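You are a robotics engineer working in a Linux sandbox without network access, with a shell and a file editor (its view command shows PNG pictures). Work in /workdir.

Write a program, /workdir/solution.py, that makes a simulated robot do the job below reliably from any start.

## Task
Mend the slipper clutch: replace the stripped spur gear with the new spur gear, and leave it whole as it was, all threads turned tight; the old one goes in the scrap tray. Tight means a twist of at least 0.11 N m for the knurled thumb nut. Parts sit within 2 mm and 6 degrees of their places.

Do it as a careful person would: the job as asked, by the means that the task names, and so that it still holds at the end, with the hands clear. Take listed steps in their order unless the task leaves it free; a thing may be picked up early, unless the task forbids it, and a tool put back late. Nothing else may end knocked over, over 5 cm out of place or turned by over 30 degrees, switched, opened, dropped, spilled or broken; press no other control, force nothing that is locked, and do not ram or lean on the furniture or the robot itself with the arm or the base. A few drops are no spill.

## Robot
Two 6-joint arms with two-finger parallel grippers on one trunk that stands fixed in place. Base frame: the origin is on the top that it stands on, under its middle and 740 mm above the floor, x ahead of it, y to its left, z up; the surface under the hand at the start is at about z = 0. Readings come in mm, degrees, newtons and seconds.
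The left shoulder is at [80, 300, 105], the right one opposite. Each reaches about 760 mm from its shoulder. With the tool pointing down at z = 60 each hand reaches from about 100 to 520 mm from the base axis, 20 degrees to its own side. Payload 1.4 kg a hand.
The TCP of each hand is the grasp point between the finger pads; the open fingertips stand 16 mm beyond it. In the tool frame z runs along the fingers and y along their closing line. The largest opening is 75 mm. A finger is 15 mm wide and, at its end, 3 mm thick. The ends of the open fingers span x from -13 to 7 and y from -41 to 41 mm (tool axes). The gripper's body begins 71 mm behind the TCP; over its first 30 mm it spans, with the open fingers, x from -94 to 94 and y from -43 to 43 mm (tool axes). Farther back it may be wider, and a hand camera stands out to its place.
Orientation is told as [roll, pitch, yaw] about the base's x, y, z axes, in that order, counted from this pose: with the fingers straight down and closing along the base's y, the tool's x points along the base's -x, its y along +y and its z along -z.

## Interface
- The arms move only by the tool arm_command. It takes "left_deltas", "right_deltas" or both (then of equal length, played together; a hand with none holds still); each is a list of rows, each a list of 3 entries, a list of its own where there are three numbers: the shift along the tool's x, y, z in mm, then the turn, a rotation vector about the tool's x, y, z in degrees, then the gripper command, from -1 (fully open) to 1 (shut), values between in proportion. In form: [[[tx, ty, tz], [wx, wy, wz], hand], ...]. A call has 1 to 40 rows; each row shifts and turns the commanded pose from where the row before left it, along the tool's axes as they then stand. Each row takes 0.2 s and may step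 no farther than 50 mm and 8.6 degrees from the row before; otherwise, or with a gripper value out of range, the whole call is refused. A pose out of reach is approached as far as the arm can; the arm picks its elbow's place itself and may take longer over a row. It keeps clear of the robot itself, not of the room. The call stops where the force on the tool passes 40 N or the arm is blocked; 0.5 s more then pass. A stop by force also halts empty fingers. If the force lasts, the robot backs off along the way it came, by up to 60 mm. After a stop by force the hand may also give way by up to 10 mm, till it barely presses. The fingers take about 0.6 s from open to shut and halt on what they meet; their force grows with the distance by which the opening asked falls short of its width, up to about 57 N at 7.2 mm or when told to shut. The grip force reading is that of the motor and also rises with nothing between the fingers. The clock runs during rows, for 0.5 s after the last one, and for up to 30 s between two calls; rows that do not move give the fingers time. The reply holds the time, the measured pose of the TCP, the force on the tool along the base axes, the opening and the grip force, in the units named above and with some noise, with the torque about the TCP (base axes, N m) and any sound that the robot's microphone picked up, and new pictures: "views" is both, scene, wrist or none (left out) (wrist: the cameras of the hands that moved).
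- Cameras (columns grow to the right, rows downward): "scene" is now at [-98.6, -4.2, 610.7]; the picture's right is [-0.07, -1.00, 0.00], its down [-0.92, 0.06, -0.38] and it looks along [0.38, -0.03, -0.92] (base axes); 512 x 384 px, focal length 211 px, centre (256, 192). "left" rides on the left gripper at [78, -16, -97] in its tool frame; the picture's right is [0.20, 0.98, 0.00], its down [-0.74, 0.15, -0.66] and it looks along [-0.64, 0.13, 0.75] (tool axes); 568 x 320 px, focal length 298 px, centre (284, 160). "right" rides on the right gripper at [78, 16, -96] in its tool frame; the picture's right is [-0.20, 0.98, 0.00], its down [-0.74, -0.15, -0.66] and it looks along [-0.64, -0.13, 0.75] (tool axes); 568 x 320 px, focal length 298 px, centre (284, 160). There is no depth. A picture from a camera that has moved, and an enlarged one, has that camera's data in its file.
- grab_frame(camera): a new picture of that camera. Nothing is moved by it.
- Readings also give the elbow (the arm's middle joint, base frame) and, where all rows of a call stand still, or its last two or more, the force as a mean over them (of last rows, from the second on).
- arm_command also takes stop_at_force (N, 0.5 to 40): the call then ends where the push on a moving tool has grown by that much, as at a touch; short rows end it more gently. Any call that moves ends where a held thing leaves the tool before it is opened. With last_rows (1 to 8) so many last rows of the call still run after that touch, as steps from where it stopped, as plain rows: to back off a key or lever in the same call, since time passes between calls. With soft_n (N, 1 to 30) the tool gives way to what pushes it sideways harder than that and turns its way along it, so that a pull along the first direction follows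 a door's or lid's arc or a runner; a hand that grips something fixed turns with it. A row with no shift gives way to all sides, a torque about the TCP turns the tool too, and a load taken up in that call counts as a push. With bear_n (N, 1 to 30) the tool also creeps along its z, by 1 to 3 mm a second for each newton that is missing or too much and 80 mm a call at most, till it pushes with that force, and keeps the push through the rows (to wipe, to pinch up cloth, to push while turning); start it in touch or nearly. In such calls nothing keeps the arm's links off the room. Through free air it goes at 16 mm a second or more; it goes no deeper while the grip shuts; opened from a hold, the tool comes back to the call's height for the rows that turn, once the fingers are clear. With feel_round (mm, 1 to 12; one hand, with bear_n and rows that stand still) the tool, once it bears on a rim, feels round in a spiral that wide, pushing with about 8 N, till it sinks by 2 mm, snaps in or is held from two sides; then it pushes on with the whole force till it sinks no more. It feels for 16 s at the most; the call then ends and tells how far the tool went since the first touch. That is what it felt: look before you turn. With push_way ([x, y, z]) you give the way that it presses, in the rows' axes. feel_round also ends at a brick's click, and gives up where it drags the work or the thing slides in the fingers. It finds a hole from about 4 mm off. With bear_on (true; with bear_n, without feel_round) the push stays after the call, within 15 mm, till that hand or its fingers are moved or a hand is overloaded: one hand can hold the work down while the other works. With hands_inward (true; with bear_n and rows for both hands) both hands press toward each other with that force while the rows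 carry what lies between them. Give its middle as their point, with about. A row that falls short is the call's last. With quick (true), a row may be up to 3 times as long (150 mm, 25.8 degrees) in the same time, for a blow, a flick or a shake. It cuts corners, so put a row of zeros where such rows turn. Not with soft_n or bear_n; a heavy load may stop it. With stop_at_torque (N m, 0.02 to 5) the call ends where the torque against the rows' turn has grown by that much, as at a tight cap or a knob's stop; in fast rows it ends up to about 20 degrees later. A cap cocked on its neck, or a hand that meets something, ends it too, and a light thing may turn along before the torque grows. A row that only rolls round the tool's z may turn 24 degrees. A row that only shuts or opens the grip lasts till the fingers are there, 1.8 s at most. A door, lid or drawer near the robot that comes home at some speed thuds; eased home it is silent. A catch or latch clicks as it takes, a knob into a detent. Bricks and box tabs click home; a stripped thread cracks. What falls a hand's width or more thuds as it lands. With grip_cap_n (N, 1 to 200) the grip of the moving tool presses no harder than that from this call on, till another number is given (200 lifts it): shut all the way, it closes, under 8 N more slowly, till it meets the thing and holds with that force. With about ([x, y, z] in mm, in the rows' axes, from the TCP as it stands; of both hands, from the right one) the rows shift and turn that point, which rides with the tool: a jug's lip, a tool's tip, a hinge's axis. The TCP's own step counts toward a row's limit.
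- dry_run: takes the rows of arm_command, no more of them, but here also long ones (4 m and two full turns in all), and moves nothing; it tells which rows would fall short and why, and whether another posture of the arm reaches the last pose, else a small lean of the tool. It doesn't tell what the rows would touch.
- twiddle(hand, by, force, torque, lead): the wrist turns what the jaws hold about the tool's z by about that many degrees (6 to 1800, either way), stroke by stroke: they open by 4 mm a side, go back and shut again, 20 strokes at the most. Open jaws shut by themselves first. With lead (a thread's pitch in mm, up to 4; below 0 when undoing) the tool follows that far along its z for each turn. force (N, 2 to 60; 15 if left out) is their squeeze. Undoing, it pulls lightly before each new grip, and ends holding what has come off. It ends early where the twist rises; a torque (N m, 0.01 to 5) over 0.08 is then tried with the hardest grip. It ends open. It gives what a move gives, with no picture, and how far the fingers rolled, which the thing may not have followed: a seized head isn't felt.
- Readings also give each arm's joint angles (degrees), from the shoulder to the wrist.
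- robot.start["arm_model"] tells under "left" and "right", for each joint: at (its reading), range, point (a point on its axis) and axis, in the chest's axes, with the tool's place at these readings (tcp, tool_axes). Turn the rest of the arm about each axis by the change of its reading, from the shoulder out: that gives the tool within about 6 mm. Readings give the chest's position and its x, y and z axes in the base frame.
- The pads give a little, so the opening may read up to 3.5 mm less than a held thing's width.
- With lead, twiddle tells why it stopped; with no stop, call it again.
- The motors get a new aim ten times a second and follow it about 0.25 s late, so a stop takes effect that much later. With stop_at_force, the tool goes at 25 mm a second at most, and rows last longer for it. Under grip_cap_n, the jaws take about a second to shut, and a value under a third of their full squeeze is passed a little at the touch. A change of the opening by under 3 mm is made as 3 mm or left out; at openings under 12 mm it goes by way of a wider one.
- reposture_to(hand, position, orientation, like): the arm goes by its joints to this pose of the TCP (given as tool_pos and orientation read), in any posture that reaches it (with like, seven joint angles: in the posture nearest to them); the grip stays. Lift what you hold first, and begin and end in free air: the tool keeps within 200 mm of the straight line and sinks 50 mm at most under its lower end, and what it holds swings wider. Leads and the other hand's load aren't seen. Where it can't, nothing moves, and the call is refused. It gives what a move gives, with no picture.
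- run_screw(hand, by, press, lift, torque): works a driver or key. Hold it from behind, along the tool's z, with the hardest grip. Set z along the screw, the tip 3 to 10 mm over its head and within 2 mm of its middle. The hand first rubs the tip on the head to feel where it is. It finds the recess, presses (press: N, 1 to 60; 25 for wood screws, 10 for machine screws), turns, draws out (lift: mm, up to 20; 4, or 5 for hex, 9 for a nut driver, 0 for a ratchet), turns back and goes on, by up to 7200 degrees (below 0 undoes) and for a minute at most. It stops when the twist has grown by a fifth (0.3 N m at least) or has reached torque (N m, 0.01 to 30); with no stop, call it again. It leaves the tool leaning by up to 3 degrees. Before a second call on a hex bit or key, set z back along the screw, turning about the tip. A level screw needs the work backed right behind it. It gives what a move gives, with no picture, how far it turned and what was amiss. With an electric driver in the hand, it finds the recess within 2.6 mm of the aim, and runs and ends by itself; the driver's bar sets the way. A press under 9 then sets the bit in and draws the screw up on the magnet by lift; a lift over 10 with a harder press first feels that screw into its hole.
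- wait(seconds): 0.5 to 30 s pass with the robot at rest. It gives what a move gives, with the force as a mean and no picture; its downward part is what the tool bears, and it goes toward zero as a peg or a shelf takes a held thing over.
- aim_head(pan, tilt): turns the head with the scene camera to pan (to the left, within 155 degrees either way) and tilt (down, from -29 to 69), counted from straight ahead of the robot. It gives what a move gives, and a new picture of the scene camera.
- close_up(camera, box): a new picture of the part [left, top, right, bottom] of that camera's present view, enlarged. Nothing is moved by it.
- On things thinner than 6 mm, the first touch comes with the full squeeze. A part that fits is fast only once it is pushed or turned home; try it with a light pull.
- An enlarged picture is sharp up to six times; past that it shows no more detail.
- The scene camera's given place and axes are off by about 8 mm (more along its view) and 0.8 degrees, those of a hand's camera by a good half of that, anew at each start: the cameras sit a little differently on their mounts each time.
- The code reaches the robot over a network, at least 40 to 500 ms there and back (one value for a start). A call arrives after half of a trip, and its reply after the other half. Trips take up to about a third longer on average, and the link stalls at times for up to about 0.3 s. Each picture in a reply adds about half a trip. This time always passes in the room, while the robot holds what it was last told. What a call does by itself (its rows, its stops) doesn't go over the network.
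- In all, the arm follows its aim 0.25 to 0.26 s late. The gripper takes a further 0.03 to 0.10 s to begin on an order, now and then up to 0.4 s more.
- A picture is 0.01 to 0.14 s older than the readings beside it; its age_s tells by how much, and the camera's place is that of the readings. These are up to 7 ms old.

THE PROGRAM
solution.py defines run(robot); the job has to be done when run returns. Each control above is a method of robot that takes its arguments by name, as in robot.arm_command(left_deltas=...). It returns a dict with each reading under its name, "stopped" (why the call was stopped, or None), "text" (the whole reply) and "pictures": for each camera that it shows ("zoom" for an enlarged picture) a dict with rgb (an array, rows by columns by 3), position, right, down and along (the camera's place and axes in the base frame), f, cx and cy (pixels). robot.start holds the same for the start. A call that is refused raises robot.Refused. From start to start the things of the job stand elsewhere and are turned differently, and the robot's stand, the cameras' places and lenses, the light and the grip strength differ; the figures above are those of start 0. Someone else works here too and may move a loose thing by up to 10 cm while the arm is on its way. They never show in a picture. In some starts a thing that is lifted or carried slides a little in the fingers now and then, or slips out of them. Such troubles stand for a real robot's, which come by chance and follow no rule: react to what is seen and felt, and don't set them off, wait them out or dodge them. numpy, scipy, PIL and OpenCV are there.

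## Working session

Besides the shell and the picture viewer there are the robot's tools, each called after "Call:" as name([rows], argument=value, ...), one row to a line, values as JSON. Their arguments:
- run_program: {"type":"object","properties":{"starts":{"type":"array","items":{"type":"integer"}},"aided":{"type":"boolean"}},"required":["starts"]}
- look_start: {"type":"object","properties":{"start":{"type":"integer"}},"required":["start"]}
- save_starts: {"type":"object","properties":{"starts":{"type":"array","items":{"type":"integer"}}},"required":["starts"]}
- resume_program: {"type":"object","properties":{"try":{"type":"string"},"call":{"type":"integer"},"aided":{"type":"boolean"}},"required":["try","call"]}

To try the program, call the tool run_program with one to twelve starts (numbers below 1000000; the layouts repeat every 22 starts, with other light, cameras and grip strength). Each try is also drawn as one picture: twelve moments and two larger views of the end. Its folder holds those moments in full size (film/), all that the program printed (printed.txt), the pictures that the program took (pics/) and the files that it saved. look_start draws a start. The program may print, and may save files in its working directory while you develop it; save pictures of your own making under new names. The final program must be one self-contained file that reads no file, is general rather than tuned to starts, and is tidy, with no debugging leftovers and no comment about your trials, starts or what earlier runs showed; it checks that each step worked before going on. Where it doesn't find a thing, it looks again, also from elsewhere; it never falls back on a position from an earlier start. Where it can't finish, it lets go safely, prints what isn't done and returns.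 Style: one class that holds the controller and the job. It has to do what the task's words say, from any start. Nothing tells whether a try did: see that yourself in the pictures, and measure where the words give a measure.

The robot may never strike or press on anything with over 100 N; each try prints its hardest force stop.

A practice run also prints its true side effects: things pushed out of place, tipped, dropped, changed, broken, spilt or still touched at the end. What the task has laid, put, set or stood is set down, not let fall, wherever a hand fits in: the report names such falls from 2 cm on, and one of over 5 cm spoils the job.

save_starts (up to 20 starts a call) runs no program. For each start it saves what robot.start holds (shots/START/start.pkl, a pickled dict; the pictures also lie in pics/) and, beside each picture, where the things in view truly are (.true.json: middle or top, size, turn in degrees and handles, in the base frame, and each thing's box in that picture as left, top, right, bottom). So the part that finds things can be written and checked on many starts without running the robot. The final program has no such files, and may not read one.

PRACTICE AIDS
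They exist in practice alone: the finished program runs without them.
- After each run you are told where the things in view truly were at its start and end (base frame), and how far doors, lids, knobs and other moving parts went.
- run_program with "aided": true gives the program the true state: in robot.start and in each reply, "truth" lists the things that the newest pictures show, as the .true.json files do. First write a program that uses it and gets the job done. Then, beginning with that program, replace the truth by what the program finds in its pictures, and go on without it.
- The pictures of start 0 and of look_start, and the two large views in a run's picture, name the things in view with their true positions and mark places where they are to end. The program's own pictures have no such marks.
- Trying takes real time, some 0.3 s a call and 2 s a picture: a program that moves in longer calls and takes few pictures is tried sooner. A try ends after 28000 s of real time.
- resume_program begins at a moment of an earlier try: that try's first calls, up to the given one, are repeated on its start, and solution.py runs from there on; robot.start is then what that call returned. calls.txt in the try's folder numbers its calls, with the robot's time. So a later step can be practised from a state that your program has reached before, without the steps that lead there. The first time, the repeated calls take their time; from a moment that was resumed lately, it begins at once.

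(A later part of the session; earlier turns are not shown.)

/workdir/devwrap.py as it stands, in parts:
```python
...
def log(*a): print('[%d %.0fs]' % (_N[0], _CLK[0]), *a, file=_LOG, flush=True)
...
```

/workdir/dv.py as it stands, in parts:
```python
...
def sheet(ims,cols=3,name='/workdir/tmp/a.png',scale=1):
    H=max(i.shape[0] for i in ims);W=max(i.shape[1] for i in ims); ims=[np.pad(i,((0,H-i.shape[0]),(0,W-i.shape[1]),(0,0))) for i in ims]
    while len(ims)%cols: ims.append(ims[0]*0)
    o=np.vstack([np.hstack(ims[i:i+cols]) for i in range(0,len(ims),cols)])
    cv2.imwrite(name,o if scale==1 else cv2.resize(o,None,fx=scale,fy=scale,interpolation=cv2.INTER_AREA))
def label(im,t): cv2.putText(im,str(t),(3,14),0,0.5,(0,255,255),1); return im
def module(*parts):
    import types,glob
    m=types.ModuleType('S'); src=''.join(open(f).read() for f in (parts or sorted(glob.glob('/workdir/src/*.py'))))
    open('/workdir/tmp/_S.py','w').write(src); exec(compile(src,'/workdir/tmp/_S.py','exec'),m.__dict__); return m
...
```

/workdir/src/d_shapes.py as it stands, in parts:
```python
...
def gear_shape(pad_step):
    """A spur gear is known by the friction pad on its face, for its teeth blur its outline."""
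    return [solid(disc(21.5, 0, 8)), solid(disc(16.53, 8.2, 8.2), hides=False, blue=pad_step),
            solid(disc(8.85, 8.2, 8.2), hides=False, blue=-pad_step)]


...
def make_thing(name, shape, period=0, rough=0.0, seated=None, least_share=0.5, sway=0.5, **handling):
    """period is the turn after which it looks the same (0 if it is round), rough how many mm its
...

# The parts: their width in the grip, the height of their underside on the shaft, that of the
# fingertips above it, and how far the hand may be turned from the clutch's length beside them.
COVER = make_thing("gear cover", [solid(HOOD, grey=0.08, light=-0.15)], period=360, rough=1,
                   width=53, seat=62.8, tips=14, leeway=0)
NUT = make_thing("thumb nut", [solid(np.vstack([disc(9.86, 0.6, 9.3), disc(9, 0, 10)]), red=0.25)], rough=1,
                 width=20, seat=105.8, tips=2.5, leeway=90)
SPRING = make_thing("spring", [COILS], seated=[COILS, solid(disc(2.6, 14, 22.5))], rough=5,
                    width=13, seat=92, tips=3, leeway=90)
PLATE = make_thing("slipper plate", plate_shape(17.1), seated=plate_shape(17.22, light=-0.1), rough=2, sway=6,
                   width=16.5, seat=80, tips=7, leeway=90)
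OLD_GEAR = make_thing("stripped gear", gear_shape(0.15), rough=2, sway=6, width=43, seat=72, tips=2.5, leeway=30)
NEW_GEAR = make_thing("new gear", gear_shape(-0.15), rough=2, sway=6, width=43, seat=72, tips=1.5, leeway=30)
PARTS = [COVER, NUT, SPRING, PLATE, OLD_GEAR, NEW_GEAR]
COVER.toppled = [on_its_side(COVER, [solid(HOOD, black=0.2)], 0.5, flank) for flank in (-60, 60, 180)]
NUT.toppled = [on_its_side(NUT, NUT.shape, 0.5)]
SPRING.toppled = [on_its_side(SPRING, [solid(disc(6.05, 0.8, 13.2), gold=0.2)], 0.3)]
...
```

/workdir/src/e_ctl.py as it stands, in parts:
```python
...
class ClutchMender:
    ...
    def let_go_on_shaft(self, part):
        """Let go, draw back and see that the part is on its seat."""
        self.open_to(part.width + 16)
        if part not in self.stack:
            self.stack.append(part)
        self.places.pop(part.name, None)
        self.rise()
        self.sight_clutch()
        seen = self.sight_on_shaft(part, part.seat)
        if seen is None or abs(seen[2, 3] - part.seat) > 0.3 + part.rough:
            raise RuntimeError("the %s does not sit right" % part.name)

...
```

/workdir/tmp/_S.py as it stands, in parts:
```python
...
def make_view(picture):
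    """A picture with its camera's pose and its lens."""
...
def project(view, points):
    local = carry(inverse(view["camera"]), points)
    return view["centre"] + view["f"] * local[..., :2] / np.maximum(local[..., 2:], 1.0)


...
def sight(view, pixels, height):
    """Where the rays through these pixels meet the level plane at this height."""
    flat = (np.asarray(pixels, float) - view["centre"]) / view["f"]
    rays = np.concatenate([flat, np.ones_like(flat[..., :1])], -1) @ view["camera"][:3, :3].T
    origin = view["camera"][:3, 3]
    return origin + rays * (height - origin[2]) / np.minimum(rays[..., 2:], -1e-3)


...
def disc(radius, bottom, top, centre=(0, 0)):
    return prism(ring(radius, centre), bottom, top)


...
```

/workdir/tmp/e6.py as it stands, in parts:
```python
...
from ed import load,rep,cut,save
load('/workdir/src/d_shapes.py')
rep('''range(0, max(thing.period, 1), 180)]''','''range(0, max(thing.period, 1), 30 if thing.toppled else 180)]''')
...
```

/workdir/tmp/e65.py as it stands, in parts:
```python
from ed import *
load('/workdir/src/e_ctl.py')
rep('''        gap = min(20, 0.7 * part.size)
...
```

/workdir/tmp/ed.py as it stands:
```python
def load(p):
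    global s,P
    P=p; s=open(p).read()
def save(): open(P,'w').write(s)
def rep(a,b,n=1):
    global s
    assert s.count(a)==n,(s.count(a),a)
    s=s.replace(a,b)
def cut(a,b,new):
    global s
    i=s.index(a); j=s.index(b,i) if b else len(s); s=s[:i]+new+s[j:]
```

View /workdir/tmp/a.png

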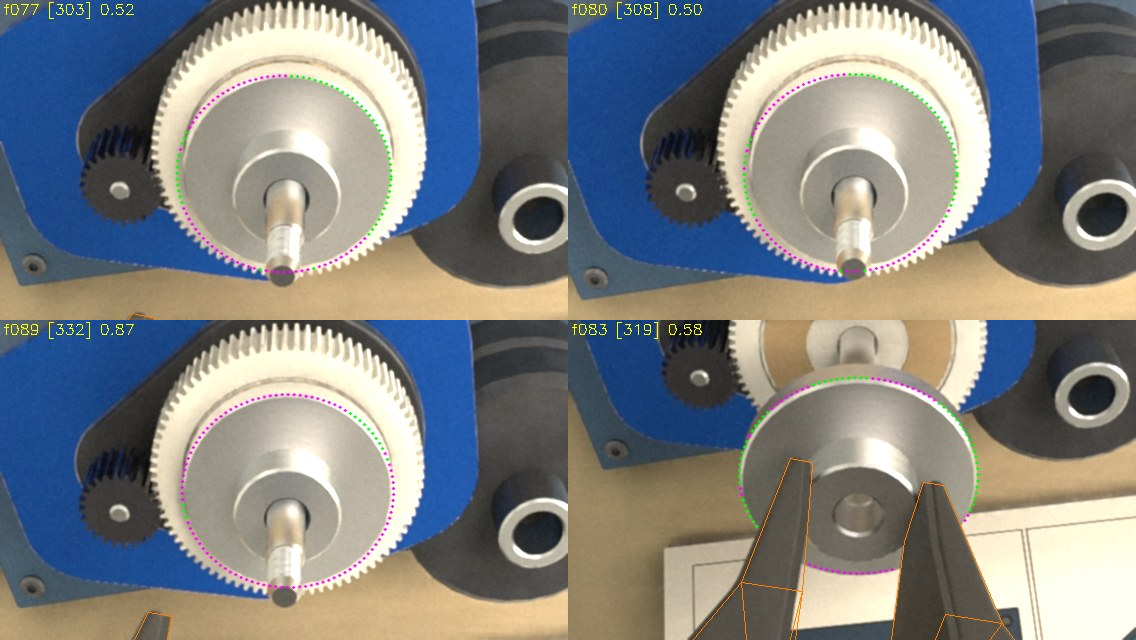

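```bash
cd /workdir/tmp && cat > e66.py <<'E'
from ed import *
load('/workdir/src/e_ctl.py')
rep('''        if seen is None or abs(seen[2, 3] - part.seat) > 0.3 + part.rough:''','''        if seen is None or not -0.3 - part.rough < seen[2, 3] - part.seat < part.play:''')
save()
load('/workdir/src/d_shapes.py')
rep('''# The parts: their width in the grip, the height of their underside on the shaft, that of the
# fingertips above it, and how far the hand may be turned from the clutch's length beside them.
''','''# The parts: their width in the grip, the height of their underside on the shaft, how much higher a
# seated one may seem, the height of the fingertips above the underside, and how far the hand may
# be turned from the clutch's length beside them.
''')
rep('seat=62.8,','seat=62.8, play=1.3,'); rep('seat=105.8,','seat=105.8, play=1.3,'); rep('seat=92,','seat=92, play=5.3,'); rep('seat=80,','seat=80, play=4.3,')
rep('''OLD_GEAR = make_thing("stripped gear", gear_shape(0.15), rough=2, sway=6, width=43, seat=72, tips=2.5, leeway=30)
NEW_GEAR = make_thing("new gear", gear_shape(-0.15), rough=2, sway=6, width=43, seat=72, tips=1.5, leeway=30)
''','''OLD_GEAR = make_thing("stripped gear", gear_shape(0.15), rough=2, sway=6,
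                      width=43, seat=72, play=2.3, tips=2.5, leeway=30)
NEW_GEAR = make_thing("new gear", gear_shape(-0.15), rough=2, sway=6,
                      width=43, seat=72, play=2.3, tips=1.5, leeway=30)
''')
save()
E
python3 e66.py; cd ..; cat src/*.py > solution.py; python3 -m py_compile solution.py; awk 'length>120' solution.py; python3 - <<'E'
import ast,re
s=open('/workdir/solution.py').read(); t=ast.parse(s)
names=[n.name for n in ast.walk(t) if isinstance(n,(ast.FunctionDef,))]
names+=[x.id for n in t.body if isinstance(n,ast.Assign) for tg in n.targets for x in ast.walk(tg) if isinstance(x,ast.Name)]
names+=[a.asname or a.name for n in t.body if isinstance(n,(ast.Import,ast.ImportFrom)) for a in n.names]
print([n for n in set(names) if len(re.findall(r'\b'+n+r'\b',s))<2])
print(re.findall(r'.*(?:open\(|pickle|truth|start \d|debug|TODO).*',s))
E
for d in runs/05[29]_*; do for p in "new gear" "gear cover" "thumb nut" spring; do awk -v p="$p" '$0 ~ ">>> sight_on_shaft " p {f=1;next} f&&/<<< sight_on_shaft/{gsub(/[][]/," "); printf "%s ", $7; f=0}' $d/log.txt; echo -n "| "; done; echo; done; sed -n 1,141p solution.py
```

```text
['__init__', 'run']
[]
71.29 | 62.6 | 105.89 | 92.16 | 
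71.61 | 62.61 | 105.91 | 92.7 | 
71.56 | 63.09 | 106.03 | 91.97 | 
72.2 | 62.88 | 105.64 | 92.85 | 
71.4 | 62.9 | 105.69 | 92.1 | 
70.62 | 62.28 | 105.85 | 92.02 | 
71.29 | 62.96 | 105.85 | 91.04 | 
71.96 | 62.84 | 105.47 | 92.31 | 
71.35 | 62.93 | 105.85 | 91.81 | 
70.96 | 62.89 | 105.59 | 92.16 | 
| | | | 
72.02 | 62.72 | 105.65 | 92.68 | 
71. | 62.91 | 105.79 | 91.48 | 
71.33 | 62.8 | 105.81 | 91.38 | 
71.61 | 63.09 | 105.7 | 91.4 | 
71.29 | 62.42 | 105.72 | 92.02 | 
71.59 | 61.73 | 105.44 | 90.94 | 
71.43 | 62.85 | 105.64 | 92.25 | 
71.58 | 62.86 | 105.59 | 92.8 | 
71.36 | 62.68 | 105.92 | 91.16 | 
71.75 | 62.64 | 105.79 | 92.79 | 
71.75 | 62.71 | 105.73 | 91.95 | 
72.1 | 62.82 | 106. | 92.43 | 
71.47 | 62.54 | 105.77 | 92.99 | 
"""Mend the slipper clutch: swap its stripped spur gear for the new one and rebuild it.

All lengths are in mm and all angles in degrees. Poses are 4 x 4 matrices. Things are found by
fitting the outlines of their known shapes to the pictures, and the errors of the arms and of the
camera mounts are learnt from the same pictures while the job goes on.
"""
from types import SimpleNamespace

import cv2
import numpy as np
from numpy.lib.stride_tricks import sliding_window_view
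from scipy.spatial.transform import Rotation

# ---------------------------------------------------------------------------------------------
# Poses
# ---------------------------------------------------------------------------------------------

POINTING_DOWN = np.diag([-1.0, 1.0, -1.0, 1.0])


def pose(position=(0, 0, 0), turn=(0, 0, 0)):
    """The pose with this position and rotation vector."""
    matrix = np.eye(4)
    matrix[:3, :3] = cv2.Rodrigues(np.radians(np.asarray(turn, float)))[0]
    matrix[:3, 3] = position
    return matrix


def inverse(matrix):
    result = np.eye(4)
    result[:3, :3] = matrix[:3, :3].T
    result[:3, 3] = -matrix[:3, :3].T @ matrix[:3, 3]
    return result


def carry(matrix, points):
    """Points of a pose's own frame, told in the frame that the pose is given in."""
    return np.asarray(points, float) @ matrix[:3, :3].T + matrix[:3, 3]


def turn_of(matrix):
    return Rotation.from_matrix(matrix[:3, :3]).as_rotvec(degrees=True)


def offset_of(start, end):
    """The shift and the turn that lead from one pose to another, in the first one's axes."""
    step = inverse(start) @ end
    return np.r_[step[:3, 3], turn_of(step)]


def between(start, end, share):
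    offset = offset_of(start, end) * share
    return start @ pose(offset[:3], offset[3:])


def nearest_on(line, target):
    """The pose nearest to the target on a line through poses."""
    poses = (between(start, end, share) for start, end in zip(line, line[1:]) for share in np.linspace(0, 1, 11))
    return min(poses, key=lambda step: norm(offset_of(step, target)))


def raised(matrix, by):
    return pose((0, 0, by)) @ matrix


def variances(*spreads):
    return np.diag(np.square(np.array(spreads, float)))


def upright(position, yaw=0.0):
    return pose(position, (0, 0, yaw))


def yaw_of(matrix):
    """Heading of an upright thing, or of a tool that points down."""
    return np.degrees(np.arctan2(-matrix[0, 1], matrix[1, 1]))


def tilt_of(matrix):
    return np.degrees(np.arccos(min(matrix[2, 2], 1.0)))


def tool_pose(position, yaw, lean=0.0):
    """The tool pointing down; with a lean, the fingers point away from the hand's camera."""
    return upright(position, yaw) @ POINTING_DOWN @ pose(turn=(0, -lean, 0))


def wrap(angle):
    return (angle + 180.0) % 360.0 - 180.0


def bearing(vector):
    return np.degrees(np.arctan2(vector[1], vector[0]))


def heading(angle):
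    return np.array([np.cos(np.radians(angle)), np.sin(np.radians(angle))])


def norm(vector):
    return float(np.linalg.norm(vector))


def apart(first, second):
    """The level distance between two poses."""
    return norm(first[:2, 3] - second[:2, 3])


def ring(radius, centre=(0, 0), count=48):
    angles = np.linspace(0, 2 * np.pi, count, endpoint=False)
    return np.c_[np.cos(angles), np.sin(angles)] * radius + centre


def rounded(centres, radius):
    """Outline of a convex shape whose corners are arcs round these centres."""
    return hull_of(np.vstack([ring(radius, centre, 36) for centre in centres]))


def oblong(half_x, half_y, radius):
    corners = [(i * (half_x - radius), j * (half_y - radius)) for i in (-1, 1) for j in (-1, 1)]
    return rounded(corners, radius)


def hull_order(points):
    return cv2.convexHull(points.astype(np.float32), returnPoints=False)[:, 0]


def hull_of(points):
    return points[hull_order(points)]


def prism(outline, bottom, top):
    return np.vstack([np.c_[outline, np.full(len(outline), z)] for z in (bottom, top)])


def outside_by(polygon, points):
    """How far points lie outside a convex polygon that is in the order of hull_of."""
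    sides = np.roll(polygon, -1, 0) - polygon
    normals = np.c_[sides[:, 1], -sides[:, 0]] / (np.hypot(*sides.T)[:, None] + 1e-9)
    return (points @ normals.T - (polygon * normals).sum(1)).max(-1)
```

```bash
cd /workdir && sed -n 1,119p src/c_vis.py
```

```text
# ---------------------------------------------------------------------------------------------
# Fitting shapes to pictures
# ---------------------------------------------------------------------------------------------

EDGE_VARIANCE = 1.5     # square pixels
ASKEW = 5.0             # the least tilt that is told from lying flat


def make_view(picture):
    """A picture with its camera's pose and its lens."""
    camera = pose(picture["position"])
    camera[:3, :3] = Rotation.from_matrix(np.c_[picture["right"], picture["down"], picture["along"]]).as_matrix()
    rgb = cv2.GaussianBlur(picture["rgb"].astype(np.float32), (0, 0), 0.7) + 6.0
    return {"camera": camera, "f": picture["f"], "rgb": rgb, "hidden": [],
            "centre": np.array([picture["cx"], picture["cy"]]) - 0.5}


def channel_of(rgb, name):
    """A measure of colour whose steps hardly depend on the strength of the light."""
    red, green, blue = rgb[..., 0], rgb[..., 1], rgb[..., 2]
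    if name == "blue":
        return (blue - red) / (blue + red)
    if name == "grey":
        return -np.abs(blue - red) / (blue + red)
    if name == "black":
        return -channel_of(rgb, "light") - 3 * np.maximum(channel_of(rgb, "blue") - 0.08, 0)
    if name == "gold":
        return (green - blue) / (green + blue)
    if name == "red":
        return (red - green) / (red + green)
    return np.log(red + green + blue) / 2


def project(view, points):
    local = carry(inverse(view["camera"]), points)
    return view["centre"] + view["f"] * local[..., :2] / np.maximum(local[..., 2:], 1.0)


def in_picture(view, pixels, border=0):
    height, width = view["rgb"].shape[:2]
    return (pixels > border).all(-1) & (pixels < (width - 1 - border, height - 1 - border)).all(-1)


def sight(view, pixels, height):
    """Where the rays through these pixels meet the level plane at this height."""
    flat = (np.asarray(pixels, float) - view["centre"]) / view["f"]
    rays = np.concatenate([flat, np.ones_like(flat[..., :1])], -1) @ view["camera"][:3, :3].T
    origin = view["camera"][:3, 3]
    return origin + rays * (height - origin[2]) / np.minimum(rays[..., 2:], -1e-3)


def sample(image, pixels):
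    flat = pixels.reshape(len(pixels), -1, 2).astype(np.float32)
    values = cv2.remap(image, flat, None, cv2.INTER_LINEAR, borderMode=cv2.BORDER_REPLICATE)
    return values.reshape(pixels.shape[:-1] + image.shape[2:])


def solid(points, hides=True, **steps):
    """A convex body. Across its outline, one of the named channels is higher inside by its step."""
    return {"points": points, "steps": steps, "hides": hides}


def points_of(shape):
    return np.vstack([body["points"] for body in shape])


def outline_marks(view, shape, place, spacing):
    """Marks along the visible outlines of a shape, whose solids are listed from back to front."""
    in_front, marks = list(view["hidden"]), []
    for body in reversed(shape):
        pixels = project(view, carry(place, body["points"]))
        order = hull_order(pixels)
        polygon, corners = pixels[order], body["points"][order]
        if body["steps"]:
            sides = np.roll(polygon, -1, 0) - polygon
            lengths = np.hypot(*sides.T) + 1e-9
            ends = np.cumsum(lengths)
            along = np.arange(0.5, ends[-1], max(min(spacing, ends[-1] / 24), ends[-1] / 600))
            side = np.searchsorted(ends, along)
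            share = (1 - (ends[side] - along) / lengths[side])[:, None]
            points = corners[side] * (1 - share) + np.roll(corners, -1, 0)[side] * share
            normals = np.c_[sides[side, 1], -sides[side, 0]] / lengths[side, None]
            at = project(view, carry(place, points))
            seen = in_picture(view, at, 4)
            for cover in in_front:
                seen &= outside_by(cover, at) > 4
            if seen.any():
                marks.append((body, points[seen], at[seen], normals[seen]))
        if body["hides"]:
            in_front.append(polygon)
    return marks


def edges_of(view, body, at, normals, reach):
    """Offsets along the normals to the nearest edges that look like this body's, with their trust.

    An edge is chosen by the body's own channels and then placed by its whole change of colour.
    """
    blur, margin = 1.0 + reach / 12, 9
    steps = np.arange(-reach - margin, reach + margin + 1)
    tangents = normals[:, ::-1] * (1, -1)
    grid = (at[:, None, None] + normals[:, None, None] * steps[None, :, None, None]
            + tangents[:, None, None] * np.arange(-2, 3)[None, None, :, None])
    colours = sample(view["rgb"], grid).mean(2)
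    taps = np.arange(1 - margin, margin)
    kernel = -taps * np.exp(-taps ** 2 / (2.0 * blur ** 2))
    kernel /= kernel[taps < 0].sum()
    strength = np.max([sliding_window_view(channel_of(colours, name), len(taps), axis=1) @ kernel / step
                       for name, step in body["steps"].items()], 0)
    before, here, after = strength[:, :-2], strength[:, 1:-1], strength[:, 2:]
    merit = np.sqrt(np.clip(here, 0, 3)) * (1 - 0.4 * (steps[margin:-margin] / reach) ** 2)
    merit *= (here >= before) & (here > after)
    rows, best = np.arange(len(at)), merit.argmax(1)
    trust = np.clip(2 * here[rows, best] - 0.6, 0, 1) * (merit[rows, best] > 0)
    near = colours[rows[:, None], best[:, None] + margin + np.arange(-5, 6)]
    change = np.einsum("nkc,nc->nk", near, near[:, :3].mean(1) - near[:, -3:].mean(1))
    fall = change[:, 1:-3] - change[:, 3:-1]
    peak = fall[:, 1:-1].argmax(1) + 1
```

```bash
cd /workdir && sed -i 's/not -0.3 - part.rough < seen\[2, 3\] - part.seat < part.play/not part.seat - 2.3 < seen[2, 3] < part.seat + part.play/' src/e_ctl.py && grep -n "part.play" src/e_ctl.py && cat src/*.py > solution.py && python3 -m py_compile solution.py && cp solution.py old/final_060.py && cp -r src old/src_060 && md5sum solution.py
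```

```text
920:        if seen is None or not part.seat - 2.3 < seen[2, 3] < part.seat + part.play:
5fe3995d820ab02c26f6fab7d87142a0  solution.py
```

Call:
run_program(starts=[3300,3301,3302,3303,3304,3305,3306,3307,3308,3309,3310,3311])

```text
start 3300: the program ran to its end; ended at 968 s after 498 calls; force stops 0; side effects: none; picture: runs/060_start3300/film.png
truly, at the start (base frame, mm): new spur gear middle [407.0, 239.0, 24.0], turned -129.0 degrees; gear cover middle [182.0, -2.0, 92.0], turned -135.0 degrees; scrap tray top [7.0, -148.0, 4.0], turned -135.0 degrees; peg block middle [374.0, 199.0, 13.0], turned -129.0 degrees; leaflet middle [465.0, -81.0, 133.0], turned -146.0 degrees; scrap tray middle [7.0, -148.0, 13.0], turned -135.0 degrees; duct tape middle [99.0, -587.0, 24.0], turned -135.0 degrees
truly, at the end (base frame, mm): new spur gear middle [187.0, 4.0, 76.0], turned 136.0 degrees; gear cover middle [182.0, -2.0, 92.0], turned -134.0 degrees; stripped spur gear middle [17.0, -153.0, 8.0], turned -43.0 degrees; scrap tray top [7.0, -148.0, 4.0], turned -135.0 degrees; peg block middle [374.0, 199.0, 13.0], turned -129.0 degrees; scrap tray middle [7.0, -148.0, 13.0], turned -135.0 degrees; leaflet middle [465.0, -81.0, 133.0], turned -146.0 degrees; duct tape middle [99.0, -587.0, 24.0], turned -135.0 degrees
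The clutch is mended.

start 3301: the program ran to its end; ended at 578 s after 375 calls; force stops 0; side effects: none; picture: runs/060_start3301/film.png
truly, at the start (base frame, mm): new spur gear middle [60.0, -106.0, 24.0], turned -39.0 degrees; gear cover middle [320.0, -136.0, 92.0], turned -45.0 degrees; scrap tray top [467.0, -311.0, 4.0], turned -45.0 degrees; scrap tray middle [467.0, -311.0, 13.0], turned -45.0 degrees; leaflet middle [509.0, 35.0, 133.0], turned -48.0 degrees; peg block middle [101.0, -139.0, 13.0], turned -39.0 degrees
truly, at the end (base frame, mm): new spur gear middle [314.0, -131.0, 76.0], turned -97.0 degrees; slipper plate middle [75.0, -9.0, 6.0], turned 1.0 degrees; slipper spring middle [358.0, -358.0, 7.0], turned -90.0 degrees; knurled thumb nut middle [179.0, -43.0, 5.0], turned -83.0 degrees; gear cover middle [265.0, -280.0, 29.0], turned 6.0 degrees; stripped spur gear middle [458.0, -310.0, 8.0], turned -31.0 degrees; scrap tray top [467.0, -311.0, 4.0], turned -45.0 degrees; peg block middle [101.0, -139.0, 13.0], turned -39.0 degrees; scrap tray middle [467.0, -311.0, 13.0], turned -45.0 degrees; leaflet middle [509.0, 35.0, 133.0], turned -48.0 degrees
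Trying again: the hand met something on its way down
Trying again: the hand met something on its way down
Trying again: the hand met something on its way down
Giving up: the hand met something on its way down
The hand is not yet clear: the arm was stopped on its way
Not done: the slipper plate is not put on.
Not done: the spring is not put on.
Not done: the thumb nut is not screwed on tight.
Not done: the gear cover is not snapped on.

start 3302: the program ran to its end; ended at 995 s after 466 calls; force stops 0; side effects: none; picture: runs/060_start3302/film.png
truly, at the start (base frame, mm): new spur gear middle [182.0, 7.0, 24.0], turned -82.0 degrees; gear cover middle [320.0, -207.0, 92.0], turned -45.0 degrees; scrap tray top [467.0, -382.0, 4.0], turned -45.0 degrees; scrap tray middle [467.0, -382.0, 13.0], turned -45.0 degrees; leaflet middle [534.0, -76.0, 133.0], turned -37.0 degrees; peg block middle [189.0, -45.0, 13.0], turned -82.0 degrees
truly, at the end (base frame, mm): gear cover middle [320.0, -207.0, 92.0], turned -44.0 degrees; stripped spur gear middle [465.0, -375.0, 8.0], turned -90.0 degrees; scrap tray top [467.0, -382.0, 4.0], turned -45.0 degrees; peg block middle [189.0, -45.0, 13.0], turned -82.0 degrees; leaflet middle [534.0, -76.0, 133.0], turned -37.0 degrees; scrap tray middle [467.0, -382.0, 13.0], turned -45.0 degrees
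The clutch is mended.

start 3303: the program ran to its end; ended at 974 s after 516 calls; force stops 0; side effects: none; picture: runs/060_start3303/film.png
truly, at the start (base frame, mm): new spur gear middle [107.0, 29.0, 24.0], turned -35.0 degrees; gear cover middle [355.0, -171.0, 92.0], turned -45.0 degrees; scrap tray top [502.0, -346.0, 4.0], turned -45.0 degrees; scrap tray middle [502.0, -346.0, 13.0], turned -45.0 degrees; leaflet middle [505.0, -9.0, 133.0], turned -54.0 degrees; peg block middle [149.0, -1.0, 13.0], turned -35.0 degrees
truly, at the end (base frame, mm): gear cover middle [355.0, -171.0, 92.0], turned -45.0 degrees; stripped spur gear middle [504.0, -340.0, 8.0], turned -112.0 degrees; scrap tray top [502.0, -346.0, 4.0], turned -45.0 degrees; scrap tray middle [502.0, -346.0, 13.0], turned -45.0 degrees; peg block middle [149.0, -1.0, 13.0], turned -35.0 degrees; leaflet middle [505.0, -9.0, 133.0], turned -54.0 degrees; notebook middle [14.0, 615.0, 7.0], turned -53.0 degrees
Trying again: the new gear lay badly, and has been laid anew
The clutch is mended.

start 3304: the program ran to its end; ended at 950 s after 542 calls; force stops 0; side effects: none; picture: runs/060_start3304/film.png
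truly, at the start (base frame, mm): new spur gear middle [143.0, 166.0, 24.0], turned -83.0 degrees; gear cover middle [284.0, -101.0, 92.0], turned -45.0 degrees; scrap tray top [431.0, -276.0, 4.0], turned -45.0 degrees; scrap tray middle [431.0, -276.0, 13.0], turned -45.0 degrees; leaflet middle [551.0, -6.0, 133.0], turned -38.0 degrees; peg block middle [150.0, 114.0, 13.0], turned -83.0 degrees
truly, at the end (base frame, mm): gear cover middle [285.0, -101.0, 92.0], turned -45.0 degrees; stripped spur gear middle [427.0, -277.0, 8.0], turned -25.0 degrees; scrap tray top [431.0, -276.0, 4.0], turned -45.0 degrees; peg block middle [150.0, 114.0, 13.0], turned -83.0 degrees; scrap tray middle [431.0, -276.0, 13.0], turned -45.0 degrees
Trying again: the hand met something on its way down
The clutch is mended.

start 3305: the program ran to its end; ended at 903 s after 477 calls; force stops 0; side effects: none; picture: runs/060_start3305/film.png
truly, at the start (base frame, mm): new spur gear middle [165.0, 243.0, 24.0], turned -127.0 degrees; gear cover middle [182.0, -2.0, 92.0], turned -135.0 degrees; scrap tray top [7.0, -148.0, 4.0], turned -135.0 degrees; leaflet middle [423.0, -40.0, 133.0], turned -137.0 degrees; peg block middle [134.0, 201.0, 13.0], turned -127.0 degrees; scrap tray middle [7.0, -148.0, 13.0], turned -135.0 degrees; duct tape middle [99.0, -587.0, 24.0], turned -135.0 degrees
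truly, at the end (base frame, mm): gear cover middle [182.0, -2.0, 92.0], turned -134.0 degrees; stripped spur gear middle [12.0, -151.0, 8.0], turned -41.0 degrees; scrap tray top [7.0, -148.0, 4.0], turned -135.0 degrees; peg block middle [134.0, 201.0, 13.0], turned -127.0 degrees; scrap tray middle [7.0, -148.0, 13.0], turned -135.0 degrees; leaflet middle [423.0, -40.0, 133.0], turned -137.0 degrees; duct tape middle [99.0, -587.0, 24.0], turned -135.0 degrees
The clutch is mended.

start 3306: the program ran to its end; ended at 823 s after 480 calls; force stops 0; side effects: none; picture: runs/060_start3306/film.png
truly, at the start (base frame, mm): new spur gear middle [123.0, 60.0, 24.0], turned -38.0 degrees; gear cover middle [284.0, -171.0, 92.0], turned -45.0 degrees; scrap tray top [431.0, -346.0, 4.0], turned -45.0 degrees; scrap tray middle [431.0, -346.0, 13.0], turned -45.0 degrees; leaflet middle [472.0, 39.0, 133.0], turned -29.0 degrees; peg block middle [164.0, 28.0, 13.0], turned -38.0 degrees
truly, at the end (base frame, mm): gear cover middle [285.0, -171.0, 92.0], turned -45.0 degrees; stripped spur gear middle [425.0, -347.0, 8.0], turned -37.0 degrees; scrap tray top [431.0, -346.0, 4.0], turned -45.0 degrees; leaflet middle [472.0, 39.0, 133.0], turned -29.0 degrees; scrap tray middle [431.0, -346.0, 13.0], turned -45.0 degrees; peg block middle [165.0, 28.0, 13.0], turned -38.0 degrees
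The clutch is mended.

start 3307: the program ran to its end; ended at 969 s after 454 calls; force stops 0; side effects: none; picture: runs/060_start3307/film.png
truly, at the start (base frame, mm): new spur gear middle [173.0, 27.0, 24.0], turned -73.0 degrees; gear cover middle [355.0, -171.0, 92.0], turned -45.0 degrees; scrap tray top [502.0, -346.0, 4.0], turned -45.0 degrees; scrap tray middle [502.0, -346.0, 13.0], turned -45.0 degrees; leaflet middle [507.0, -7.0, 133.0], turned -40.0 degrees; peg block middle [188.0, -23.0, 13.0], turned -73.0 degrees
truly, at the end (base frame, mm): gear cover middle [355.0, -171.0, 92.0], turned -45.0 degrees; stripped spur gear middle [501.0, -340.0, 8.0], turned -110.0 degrees; scrap tray top [502.0, -346.0, 4.0], turned -45.0 degrees; leaflet middle [507.0, -7.0, 133.0], turned -40.0 degrees; peg block middle [188.0, -23.0, 13.0], turned -73.0 degrees; scrap tray middle [502.0, -346.0, 13.0], turned -45.0 degrees
The clutch is mended.

start 3308: the program ran to its end; ended at 1299 s after 660 calls; force stops 0; side effects: none; picture: runs/060_start3308/film.png
truly, at the start (base frame, mm): new spur gear middle [84.0, -123.0, 24.0], turned -57.0 degrees; gear cover middle [355.0, -171.0, 92.0], turned -45.0 degrees; scrap tray top [502.0, -346.0, 4.0], turned -45.0 degrees; scrap tray middle [502.0, -346.0, 13.0], turned -45.0 degrees; leaflet middle [491.0, -5.0, 133.0], turned -48.0 degrees; peg block middle [112.0, -166.0, 13.0], turned -57.0 degrees
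truly, at the end (base frame, mm): gear cover middle [355.0, -171.0, 92.0], turned -44.0 degrees; stripped spur gear middle [502.0, -340.0, 8.0], turned -112.0 degrees; scrap tray top [502.0, -346.0, 4.0], turned -45.0 degrees; leaflet middle [491.0, -5.0, 133.0], turned -48.0 degrees; peg block middle [112.0, -166.0, 13.0], turned -57.0 degrees; scrap tray middle [502.0, -346.0, 13.0], turned -45.0 degrees
Trying again: the thumb nut slipped out of the fingers
Trying again: the nut did not catch, and has been turned over
The clutch is mended.

start 3309: the program ran to its end; ended at 953 s after 470 calls; force stops 0; side effects: none; picture: runs/060_start3309/film.png
truly, at the start (base frame, mm): new spur gear middle [127.0, -76.0, 24.0], turned -79.0 degrees; gear cover middle [355.0, -171.0, 92.0], turned -45.0 degrees; scrap tray top [502.0, -346.0, 4.0], turned -45.0 degrees; scrap tray middle [502.0, -346.0, 13.0], turned -45.0 degrees; peg block middle [138.0, -127.0, 13.0], turned -79.0 degrees; leaflet middle [561.0, 26.0, 133.0], turned -53.0 degrees
truly, at the end (base frame, mm): gear cover middle [355.0, -171.0, 92.0], turned -45.0 degrees; stripped spur gear middle [505.0, -337.0, 8.0], turned -130.0 degrees; scrap tray top [502.0, -346.0, 4.0], turned -45.0 degrees; peg block middle [138.0, -127.0, 13.0], turned -79.0 degrees; scrap tray middle [502.0, -346.0, 13.0], turned -45.0 degrees; leaflet middle [561.0, 26.0, 133.0], turned -53.0 degrees; notebook middle [14.0, 615.0, 7.0], turned -53.0 degrees
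The clutch is mended.

start 3310: the program ran to its end; ended at 817 s after 458 calls; force stops 0; side effects: none; picture: runs/060_start3310/film.png
truly, at the start (base frame, mm): new spur gear middle [145.0, -181.0, 24.0], turned -63.0 degrees; gear cover middle [355.0, -171.0, 92.0], turned -45.0 degrees; scrap tray top [502.0, -346.0, 4.0], turned -45.0 degrees; scrap tray middle [502.0, -346.0, 13.0], turned -45.0 degrees; peg block middle [168.0, -227.0, 13.0], turned -63.0 degrees; leaflet middle [497.0, -14.0, 133.0], turned -63.0 degrees
truly, at the end (base frame, mm): gear cover middle [355.0, -171.0, 92.0], turned -45.0 degrees; stripped spur gear middle [498.0, -339.0, 8.0], turned -84.0 degrees; scrap tray top [502.0, -346.0, 4.0], turned -45.0 degrees; peg block middle [168.0, -227.0, 13.0], turned -63.0 degrees; scrap tray middle [502.0, -346.0, 13.0], turned -45.0 degrees; leaflet middle [497.0, -14.0, 133.0], turned -63.0 degrees; notebook middle [14.0, 615.0, 7.0], turned -53.0 degrees
The clutch is mended.

start 3311: the program ran to its end; ended at 870 s after 473 calls; force stops 0; side effects: none; picture: runs/060_start3311/film.png
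truly, at the start (base frame, mm): new spur gear middle [298.0, 213.0, 24.0], turned -172.0 degrees; gear cover middle [182.0, -2.0, 92.0], turned -135.0 degrees; scrap tray top [7.0, -148.0, 4.0], turned -135.0 degrees; peg block middle [246.0, 206.0, 13.0], turned -172.0 degrees; leaflet middle [424.0, -103.0, 133.0], turned -116.0 degrees; scrap tray middle [7.0, -148.0, 13.0], turned -135.0 degrees; duct tape middle [99.0, -587.0, 24.0], turned -135.0 degrees
truly, at the end (base frame, mm): gear cover middle [182.0, -2.0, 92.0], turned -135.0 degrees; stripped spur gear middle [0.0, -152.0, 8.0], turned -171.0 degrees; scrap tray top [7.0, -148.0, 4.0], turned -135.0 degrees; peg block middle [246.0, 206.0, 13.0], turned -172.0 degrees; scrap tray middle [7.0, -148.0, 13.0], turned -135.0 degrees; leaflet middle [424.0, -103.0, 133.0], turned -116.0 degrees; duct tape middle [99.0, -587.0, 24.0], turned -135.0 degrees
The clutch is mended.
```

View /workdir/runs/060_start3301/film.png

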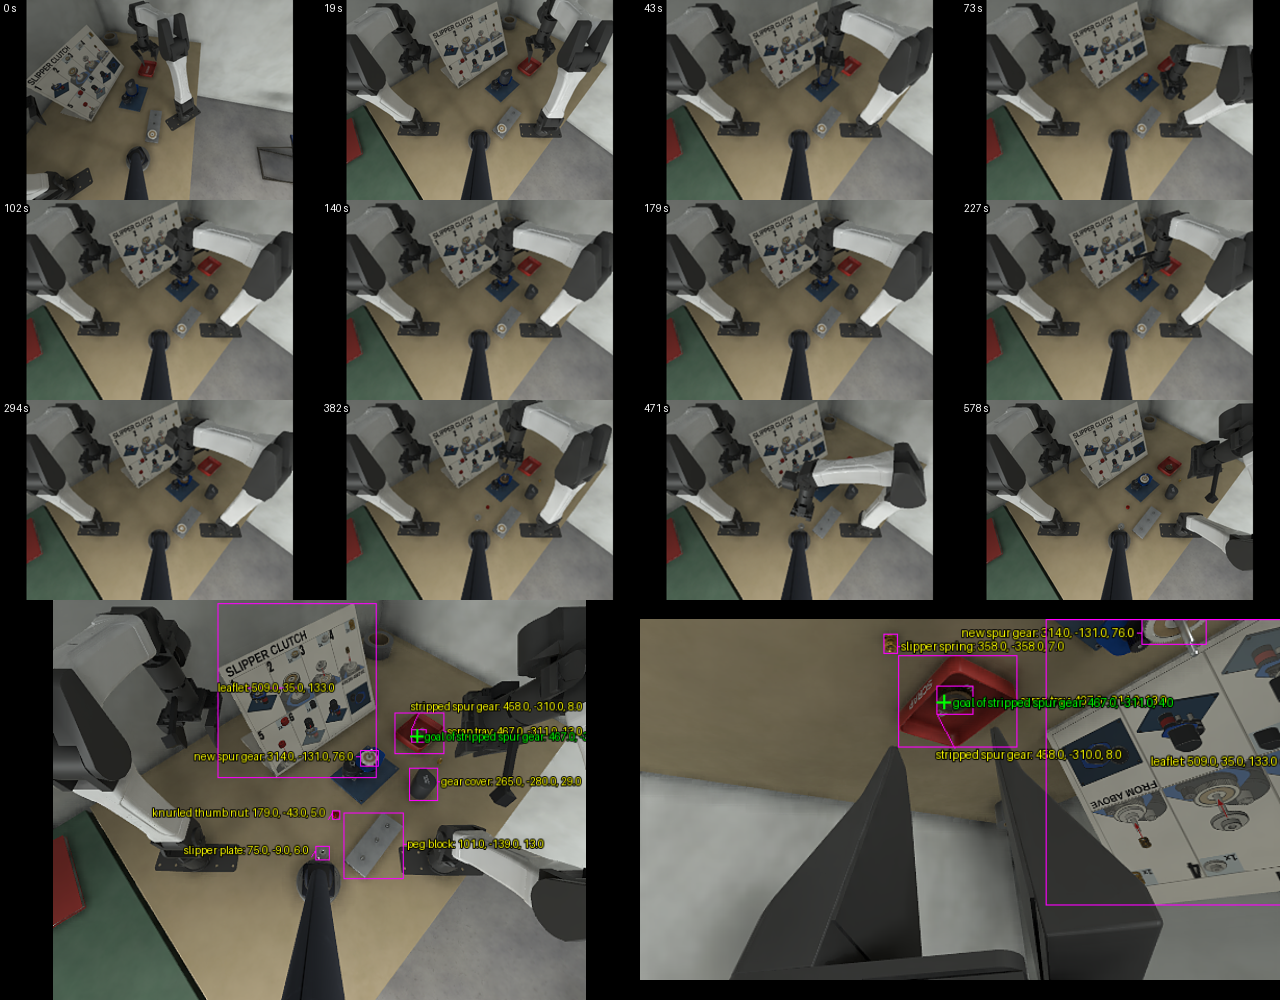

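```bash
cd /workdir; ls runs/060_start3301 | head; wc -l runs/060_start3301/calls.txt; tail -95 runs/060_start3301/calls.txt | cut -c1-150 | grep -v close_up | head -90
```

```text
calls.txt
film
film.png
pics
printed.txt
solution.py
375 runs/060_start3301/calls.txt
281 482.0 s arm_command
282 482.4 s dry_run
283 487.7 s arm_command
286 491.0 s arm_command
287 491.7 s dry_run
288 491.9 s dry_run
289 492.2 s dry_run
290 492.4 s dry_run
291 492.6 s dry_run
292 492.9 s dry_run
293 493.1 s dry_run
294 493.4 s dry_run
295 493.6 s dry_run
296 493.9 s dry_run
297 494.1 s dry_run
298 494.4 s dry_run
299 494.6 s dry_run
300 494.8 s dry_run
301 495.1 s dry_run
302 495.5 s dry_run
303 501.0 s arm_command
305 503.8 s arm_command
306 504.9 s arm_command
307 505.7 s arm_command
308 506.6 s arm_command
309 507.5 s arm_command
310 509.4 s arm_command
311 511.3 s arm_command
312 511.6 s dry_run
313 516.9 s arm_command
316 520.4 s arm_command
317 521.1 s dry_run
318 521.4 s dry_run
319 521.6 s dry_run
320 521.8 s dry_run
321 522.0 s dry_run
322 522.3 s dry_run
323 522.5 s dry_run
324 522.8 s dry_run
325 523.0 s dry_run
326 523.2 s dry_run
327 523.5 s dry_run
328 523.7 s dry_run
329 524.0 s dry_run
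330 524.2 s dry_run
331 524.5 s dry_run
332 524.9 s dry_run
333 530.4 s arm_command
335 533.2 s arm_command
336 534.0 s arm_command
337 534.9 s arm_command
338 535.8 s arm_command
339 536.6 s arm_command
340 537.5 s arm_command
341 539.5 s arm_command
342 541.1 s arm_command
343 541.5 s dry_run
344 546.8 s arm_command
347 550.4 s arm_command
348 551.1 s dry_run
349 551.3 s dry_run
350 551.6 s dry_run
351 551.8 s dry_run
352 552.0 s dry_run
353 552.2 s dry_run
354 552.5 s dry_run
355 552.7 s dry_run
356 552.9 s dry_run
357 553.2 s dry_run
358 553.4 s dry_run
359 553.7 s dry_run
360 553.9 s dry_run
361 554.1 s dry_run
362 554.4 s dry_run
363 554.8 s dry_run
364 560.4 s arm_command
366 563.1 s arm_command
367 564.0 s arm_command
368 564.9 s arm_command
369 565.7 s arm_command
370 566.6 s arm_command
371 567.2 s dry_run
372 568.2 s arm_command
373 568.8 s dry_run
374 575.1 s arm_command
375 578.2 s arm_command
```

```bash
cd /workdir && cat > tmp/t67.py <<'E'
import re,glob,numpy as np
rows=[]
for d in sorted(glob.glob('runs/04[1-9]_*')+glob.glob('runs/05*_*')):
    try: L=open(d+'/log.txt').read()
    except: continue
    lay={}
    for m in re.finditer(r'TRUTH (.*?) \((\[.*?\]).*?-> \((\[.*?\])',L):
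        a,b=np.array(eval(m.group(2))),np.array(eval(m.group(3)))
        if a[2]>60 and b[2]<35 and 'strip' not in m.group(1) and ('052' in d or '059' in d): rows.append((int(d.split('start')[1])%22,m.group(1).split()[-1],b[0],b[1]))
import collections
by=collections.defaultdict(list)
for r in rows: by[r[0]].append('%s(%d,%d|m%d b%d)'%(r[1][:3],r[2],r[3],np.hypot(r[2],r[3]),min(np.hypot(r[2]-80,r[3]-300),np.hypot(r[2]-80,r[3]+300))))
for k in sorted(by): print(k,*by[k][:4])
E
python3 tmp/t67.py; python3 - <<'E'
import pickle
s=pickle.load(open(sorted(__import__('glob').glob('/workdir/shots/*/start.pkl'))[0],'rb')); print(s['arm_model']['right']['point'][0])
E
ls runs/060_start3301/pics | tail -12 | tr '\n' ' '
```

```text
0 cov(226,180|m288 b188) nut(315,264|m411 b237) spr(313,94|m326 b311) pla(123,142|m187 b163)
1 cov(252,-274|m372 b173) nut(168,-65|m180 b250) spr(142,4|m142 b302) pla(352,-366|m507 b279)
2 cov(296,-382|m483 b231) nut(110,-111|m156 b191) spr(306,-484|m572 b291) pla(106,-43|m114 b258)
3 cov(261,-293|m392 b181) nut(195,-133|m236 b202) spr(367,-353|m509 b291) pla(125,-104|m162 b201)
4 cov(118,-124|m171 b180) nut(247,-252|m352 b173) spr(310,-299|m430 b230) pla(238,-327|m404 b160)
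5 cov(317,117|m337 b299) nut(270,225|m351 b204) spr(358,221|m420 b289) pla(323,291|m434 b243)
6 cov(265,-335|m427 b188) nut(129,-116|m173 b190) spr(114,-40|m120 b262) pla(289,-444|m529 b253)
7 cov(266,-297|m398 b186) nut(192,-170|m256 b171) spr(367,-373|m523 b296) pla(121,-141|m185 b164)
8 cov(267,-296|m398 b187) nut(208,-99|m230 b238) spr(201,-25|m202 b300) pla(354,-393|m528 b289)
9 cov(274,-302|m407 b194) nut(222,-73|m233 b267) spr(344,-398|m526 b281) pla(127,17|m128 b286)
10 cov(321,-327|m458 b242) nut(232,-62|m240 b282) spr(212,-62|m220 b272)
11 cov(104,132|m168 b169) nut(304,113|m324 b291) spr(267,297|m399 b187) pla(247,132|m280 b236)
13 cov(317,-376|m491 b248) nut(165,-151|m223 b171) spr(136,-82|m158 b225) pla(312,-475|m568 b290)
14 cov(284,-307|m418 b204) nut(191,-165|m252 b174) spr(207,-92|m226 b243) pla(130,-117|m174 b189)
16 cov(274,158|m316 b240) nut(111,142|m180 b161) spr(279,272|m389 b200) pla(349,290|m453 b269)
18 cov(108,131|m169 b171) nut(302,117|m323 b287) spr(346,174|m387 b294) pla(361,333|m491 b282)
19 cov(134,-74|m153 b232) nut(247,-323|m406 b168) spr(306,-368|m478 b236) pla(285,-439|m523 b247)
20 cov(303,-318|m439 b223) nut(212,-84|m228 b253) spr(183,-13|m183 b304) pla(133,-77|m153 b229)
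21 cov(320,119|m341 b300) nut(250,209|m325 b192) spr(327,234|m402 b255) pla(343,303|m457 b263)
[60.0, -300.0, -40.9]
352_zoom.json 352_zoom.png 353_zoom.json 353_zoom.png 373_zoom.json 373_zoom.png 384_zoom.json 384_zoom.png 385_zoom.json 385_zoom.png 405_zoom.json 405_zoom.png 
```

```bash
cd /workdir && python3 - <<'E'
import glob,cv2,json,numpy as np,sys
sys.path.insert(0,'.')
import dv
fs=sorted(glob.glob('runs/060_start3301/pics/*.png'))[-9:]
ims=[]
for f in fs:
    j=json.load(open(f[:-4]+'.json')); print(f[-12:],np.round(j['position']),np.round(j['along'],2),round(j['f']))
    ims.append(dv.label(cv2.imread(f),f[-12:]))
dv.sheet(ims,3,scale=0.75)
E
```

```text
321_zoom.png [  48. -152.  246.] [ 0.09  0.67 -0.74] 478
322_zoom.png [  47. -152.  246.] [ 0.09  0.67 -0.74] 1487
342_zoom.png [212. -58. 107.] [-0.88  0.4  -0.26] 725
352_zoom.png [  48. -151.  244.] [ 0.09  0.67 -0.74] 478
353_zoom.png [  48. -151.  244.] [ 0.09  0.67 -0.74] 1482
373_zoom.png [213. -56. 105.] [-0.88  0.4  -0.26] 725
384_zoom.png [  47. -153.  244.] [ 0.09  0.67 -0.74] 478
385_zoom.png [  47. -153.  244.] [ 0.09  0.67 -0.74] 1482
405_zoom.png [212. -58. 106.] [-0.88  0.4  -0.25] 738
```

View /workdir/tmp/a.png

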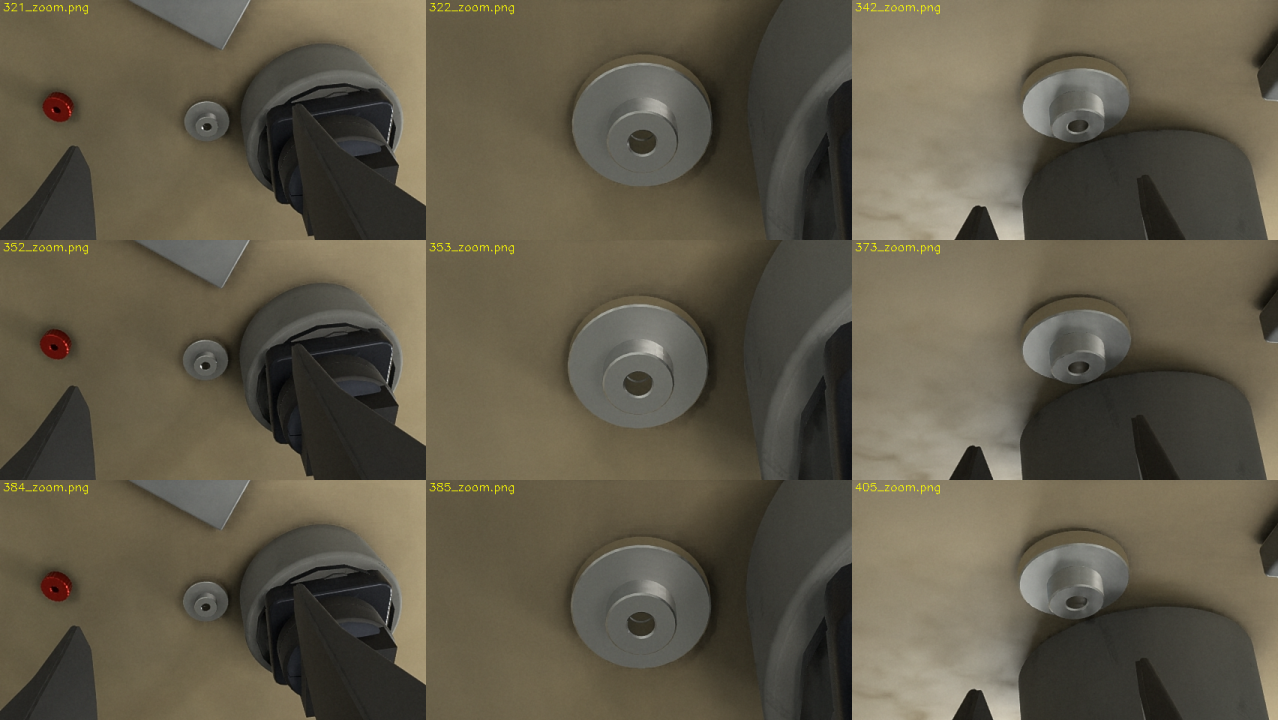

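```bash
cd /workdir && python3 - <<'E'
import glob,cv2,json,numpy as np,sys
sys.path.insert(0,'.')
import dv
S=dv.module()
f='runs/060_start3301/pics/321_zoom.png'
d=json.load(open(f[:-4]+'.json')); d['rgb']=cv2.imread(f)[:,:,::-1].copy(); v=S.make_view(d); v['raw']=d['rgb']
p=S.sight(v,[(274,159)],1.5)[0]; print(p)
off=p-(75,-9,1.5); 
im=cv2.resize(cv2.convertScaleAbs(d['rgb'][:,:,::-1],alpha=1.8),None,fx=2,fy=2)
for z,c in ((0,(0,0,255)),(40,(0,255,0)),(60,(255,0,0))):
    for q in S.project(v,S.disc(50,z,z)[:48]+off): cv2.circle(im,tuple(np.round(q*2).astype(int)),2,c,-1)
cv2.imwrite('tmp/a.png',im)
E
```

```text
[58.63420356 -6.18635434  1.5       ]
```

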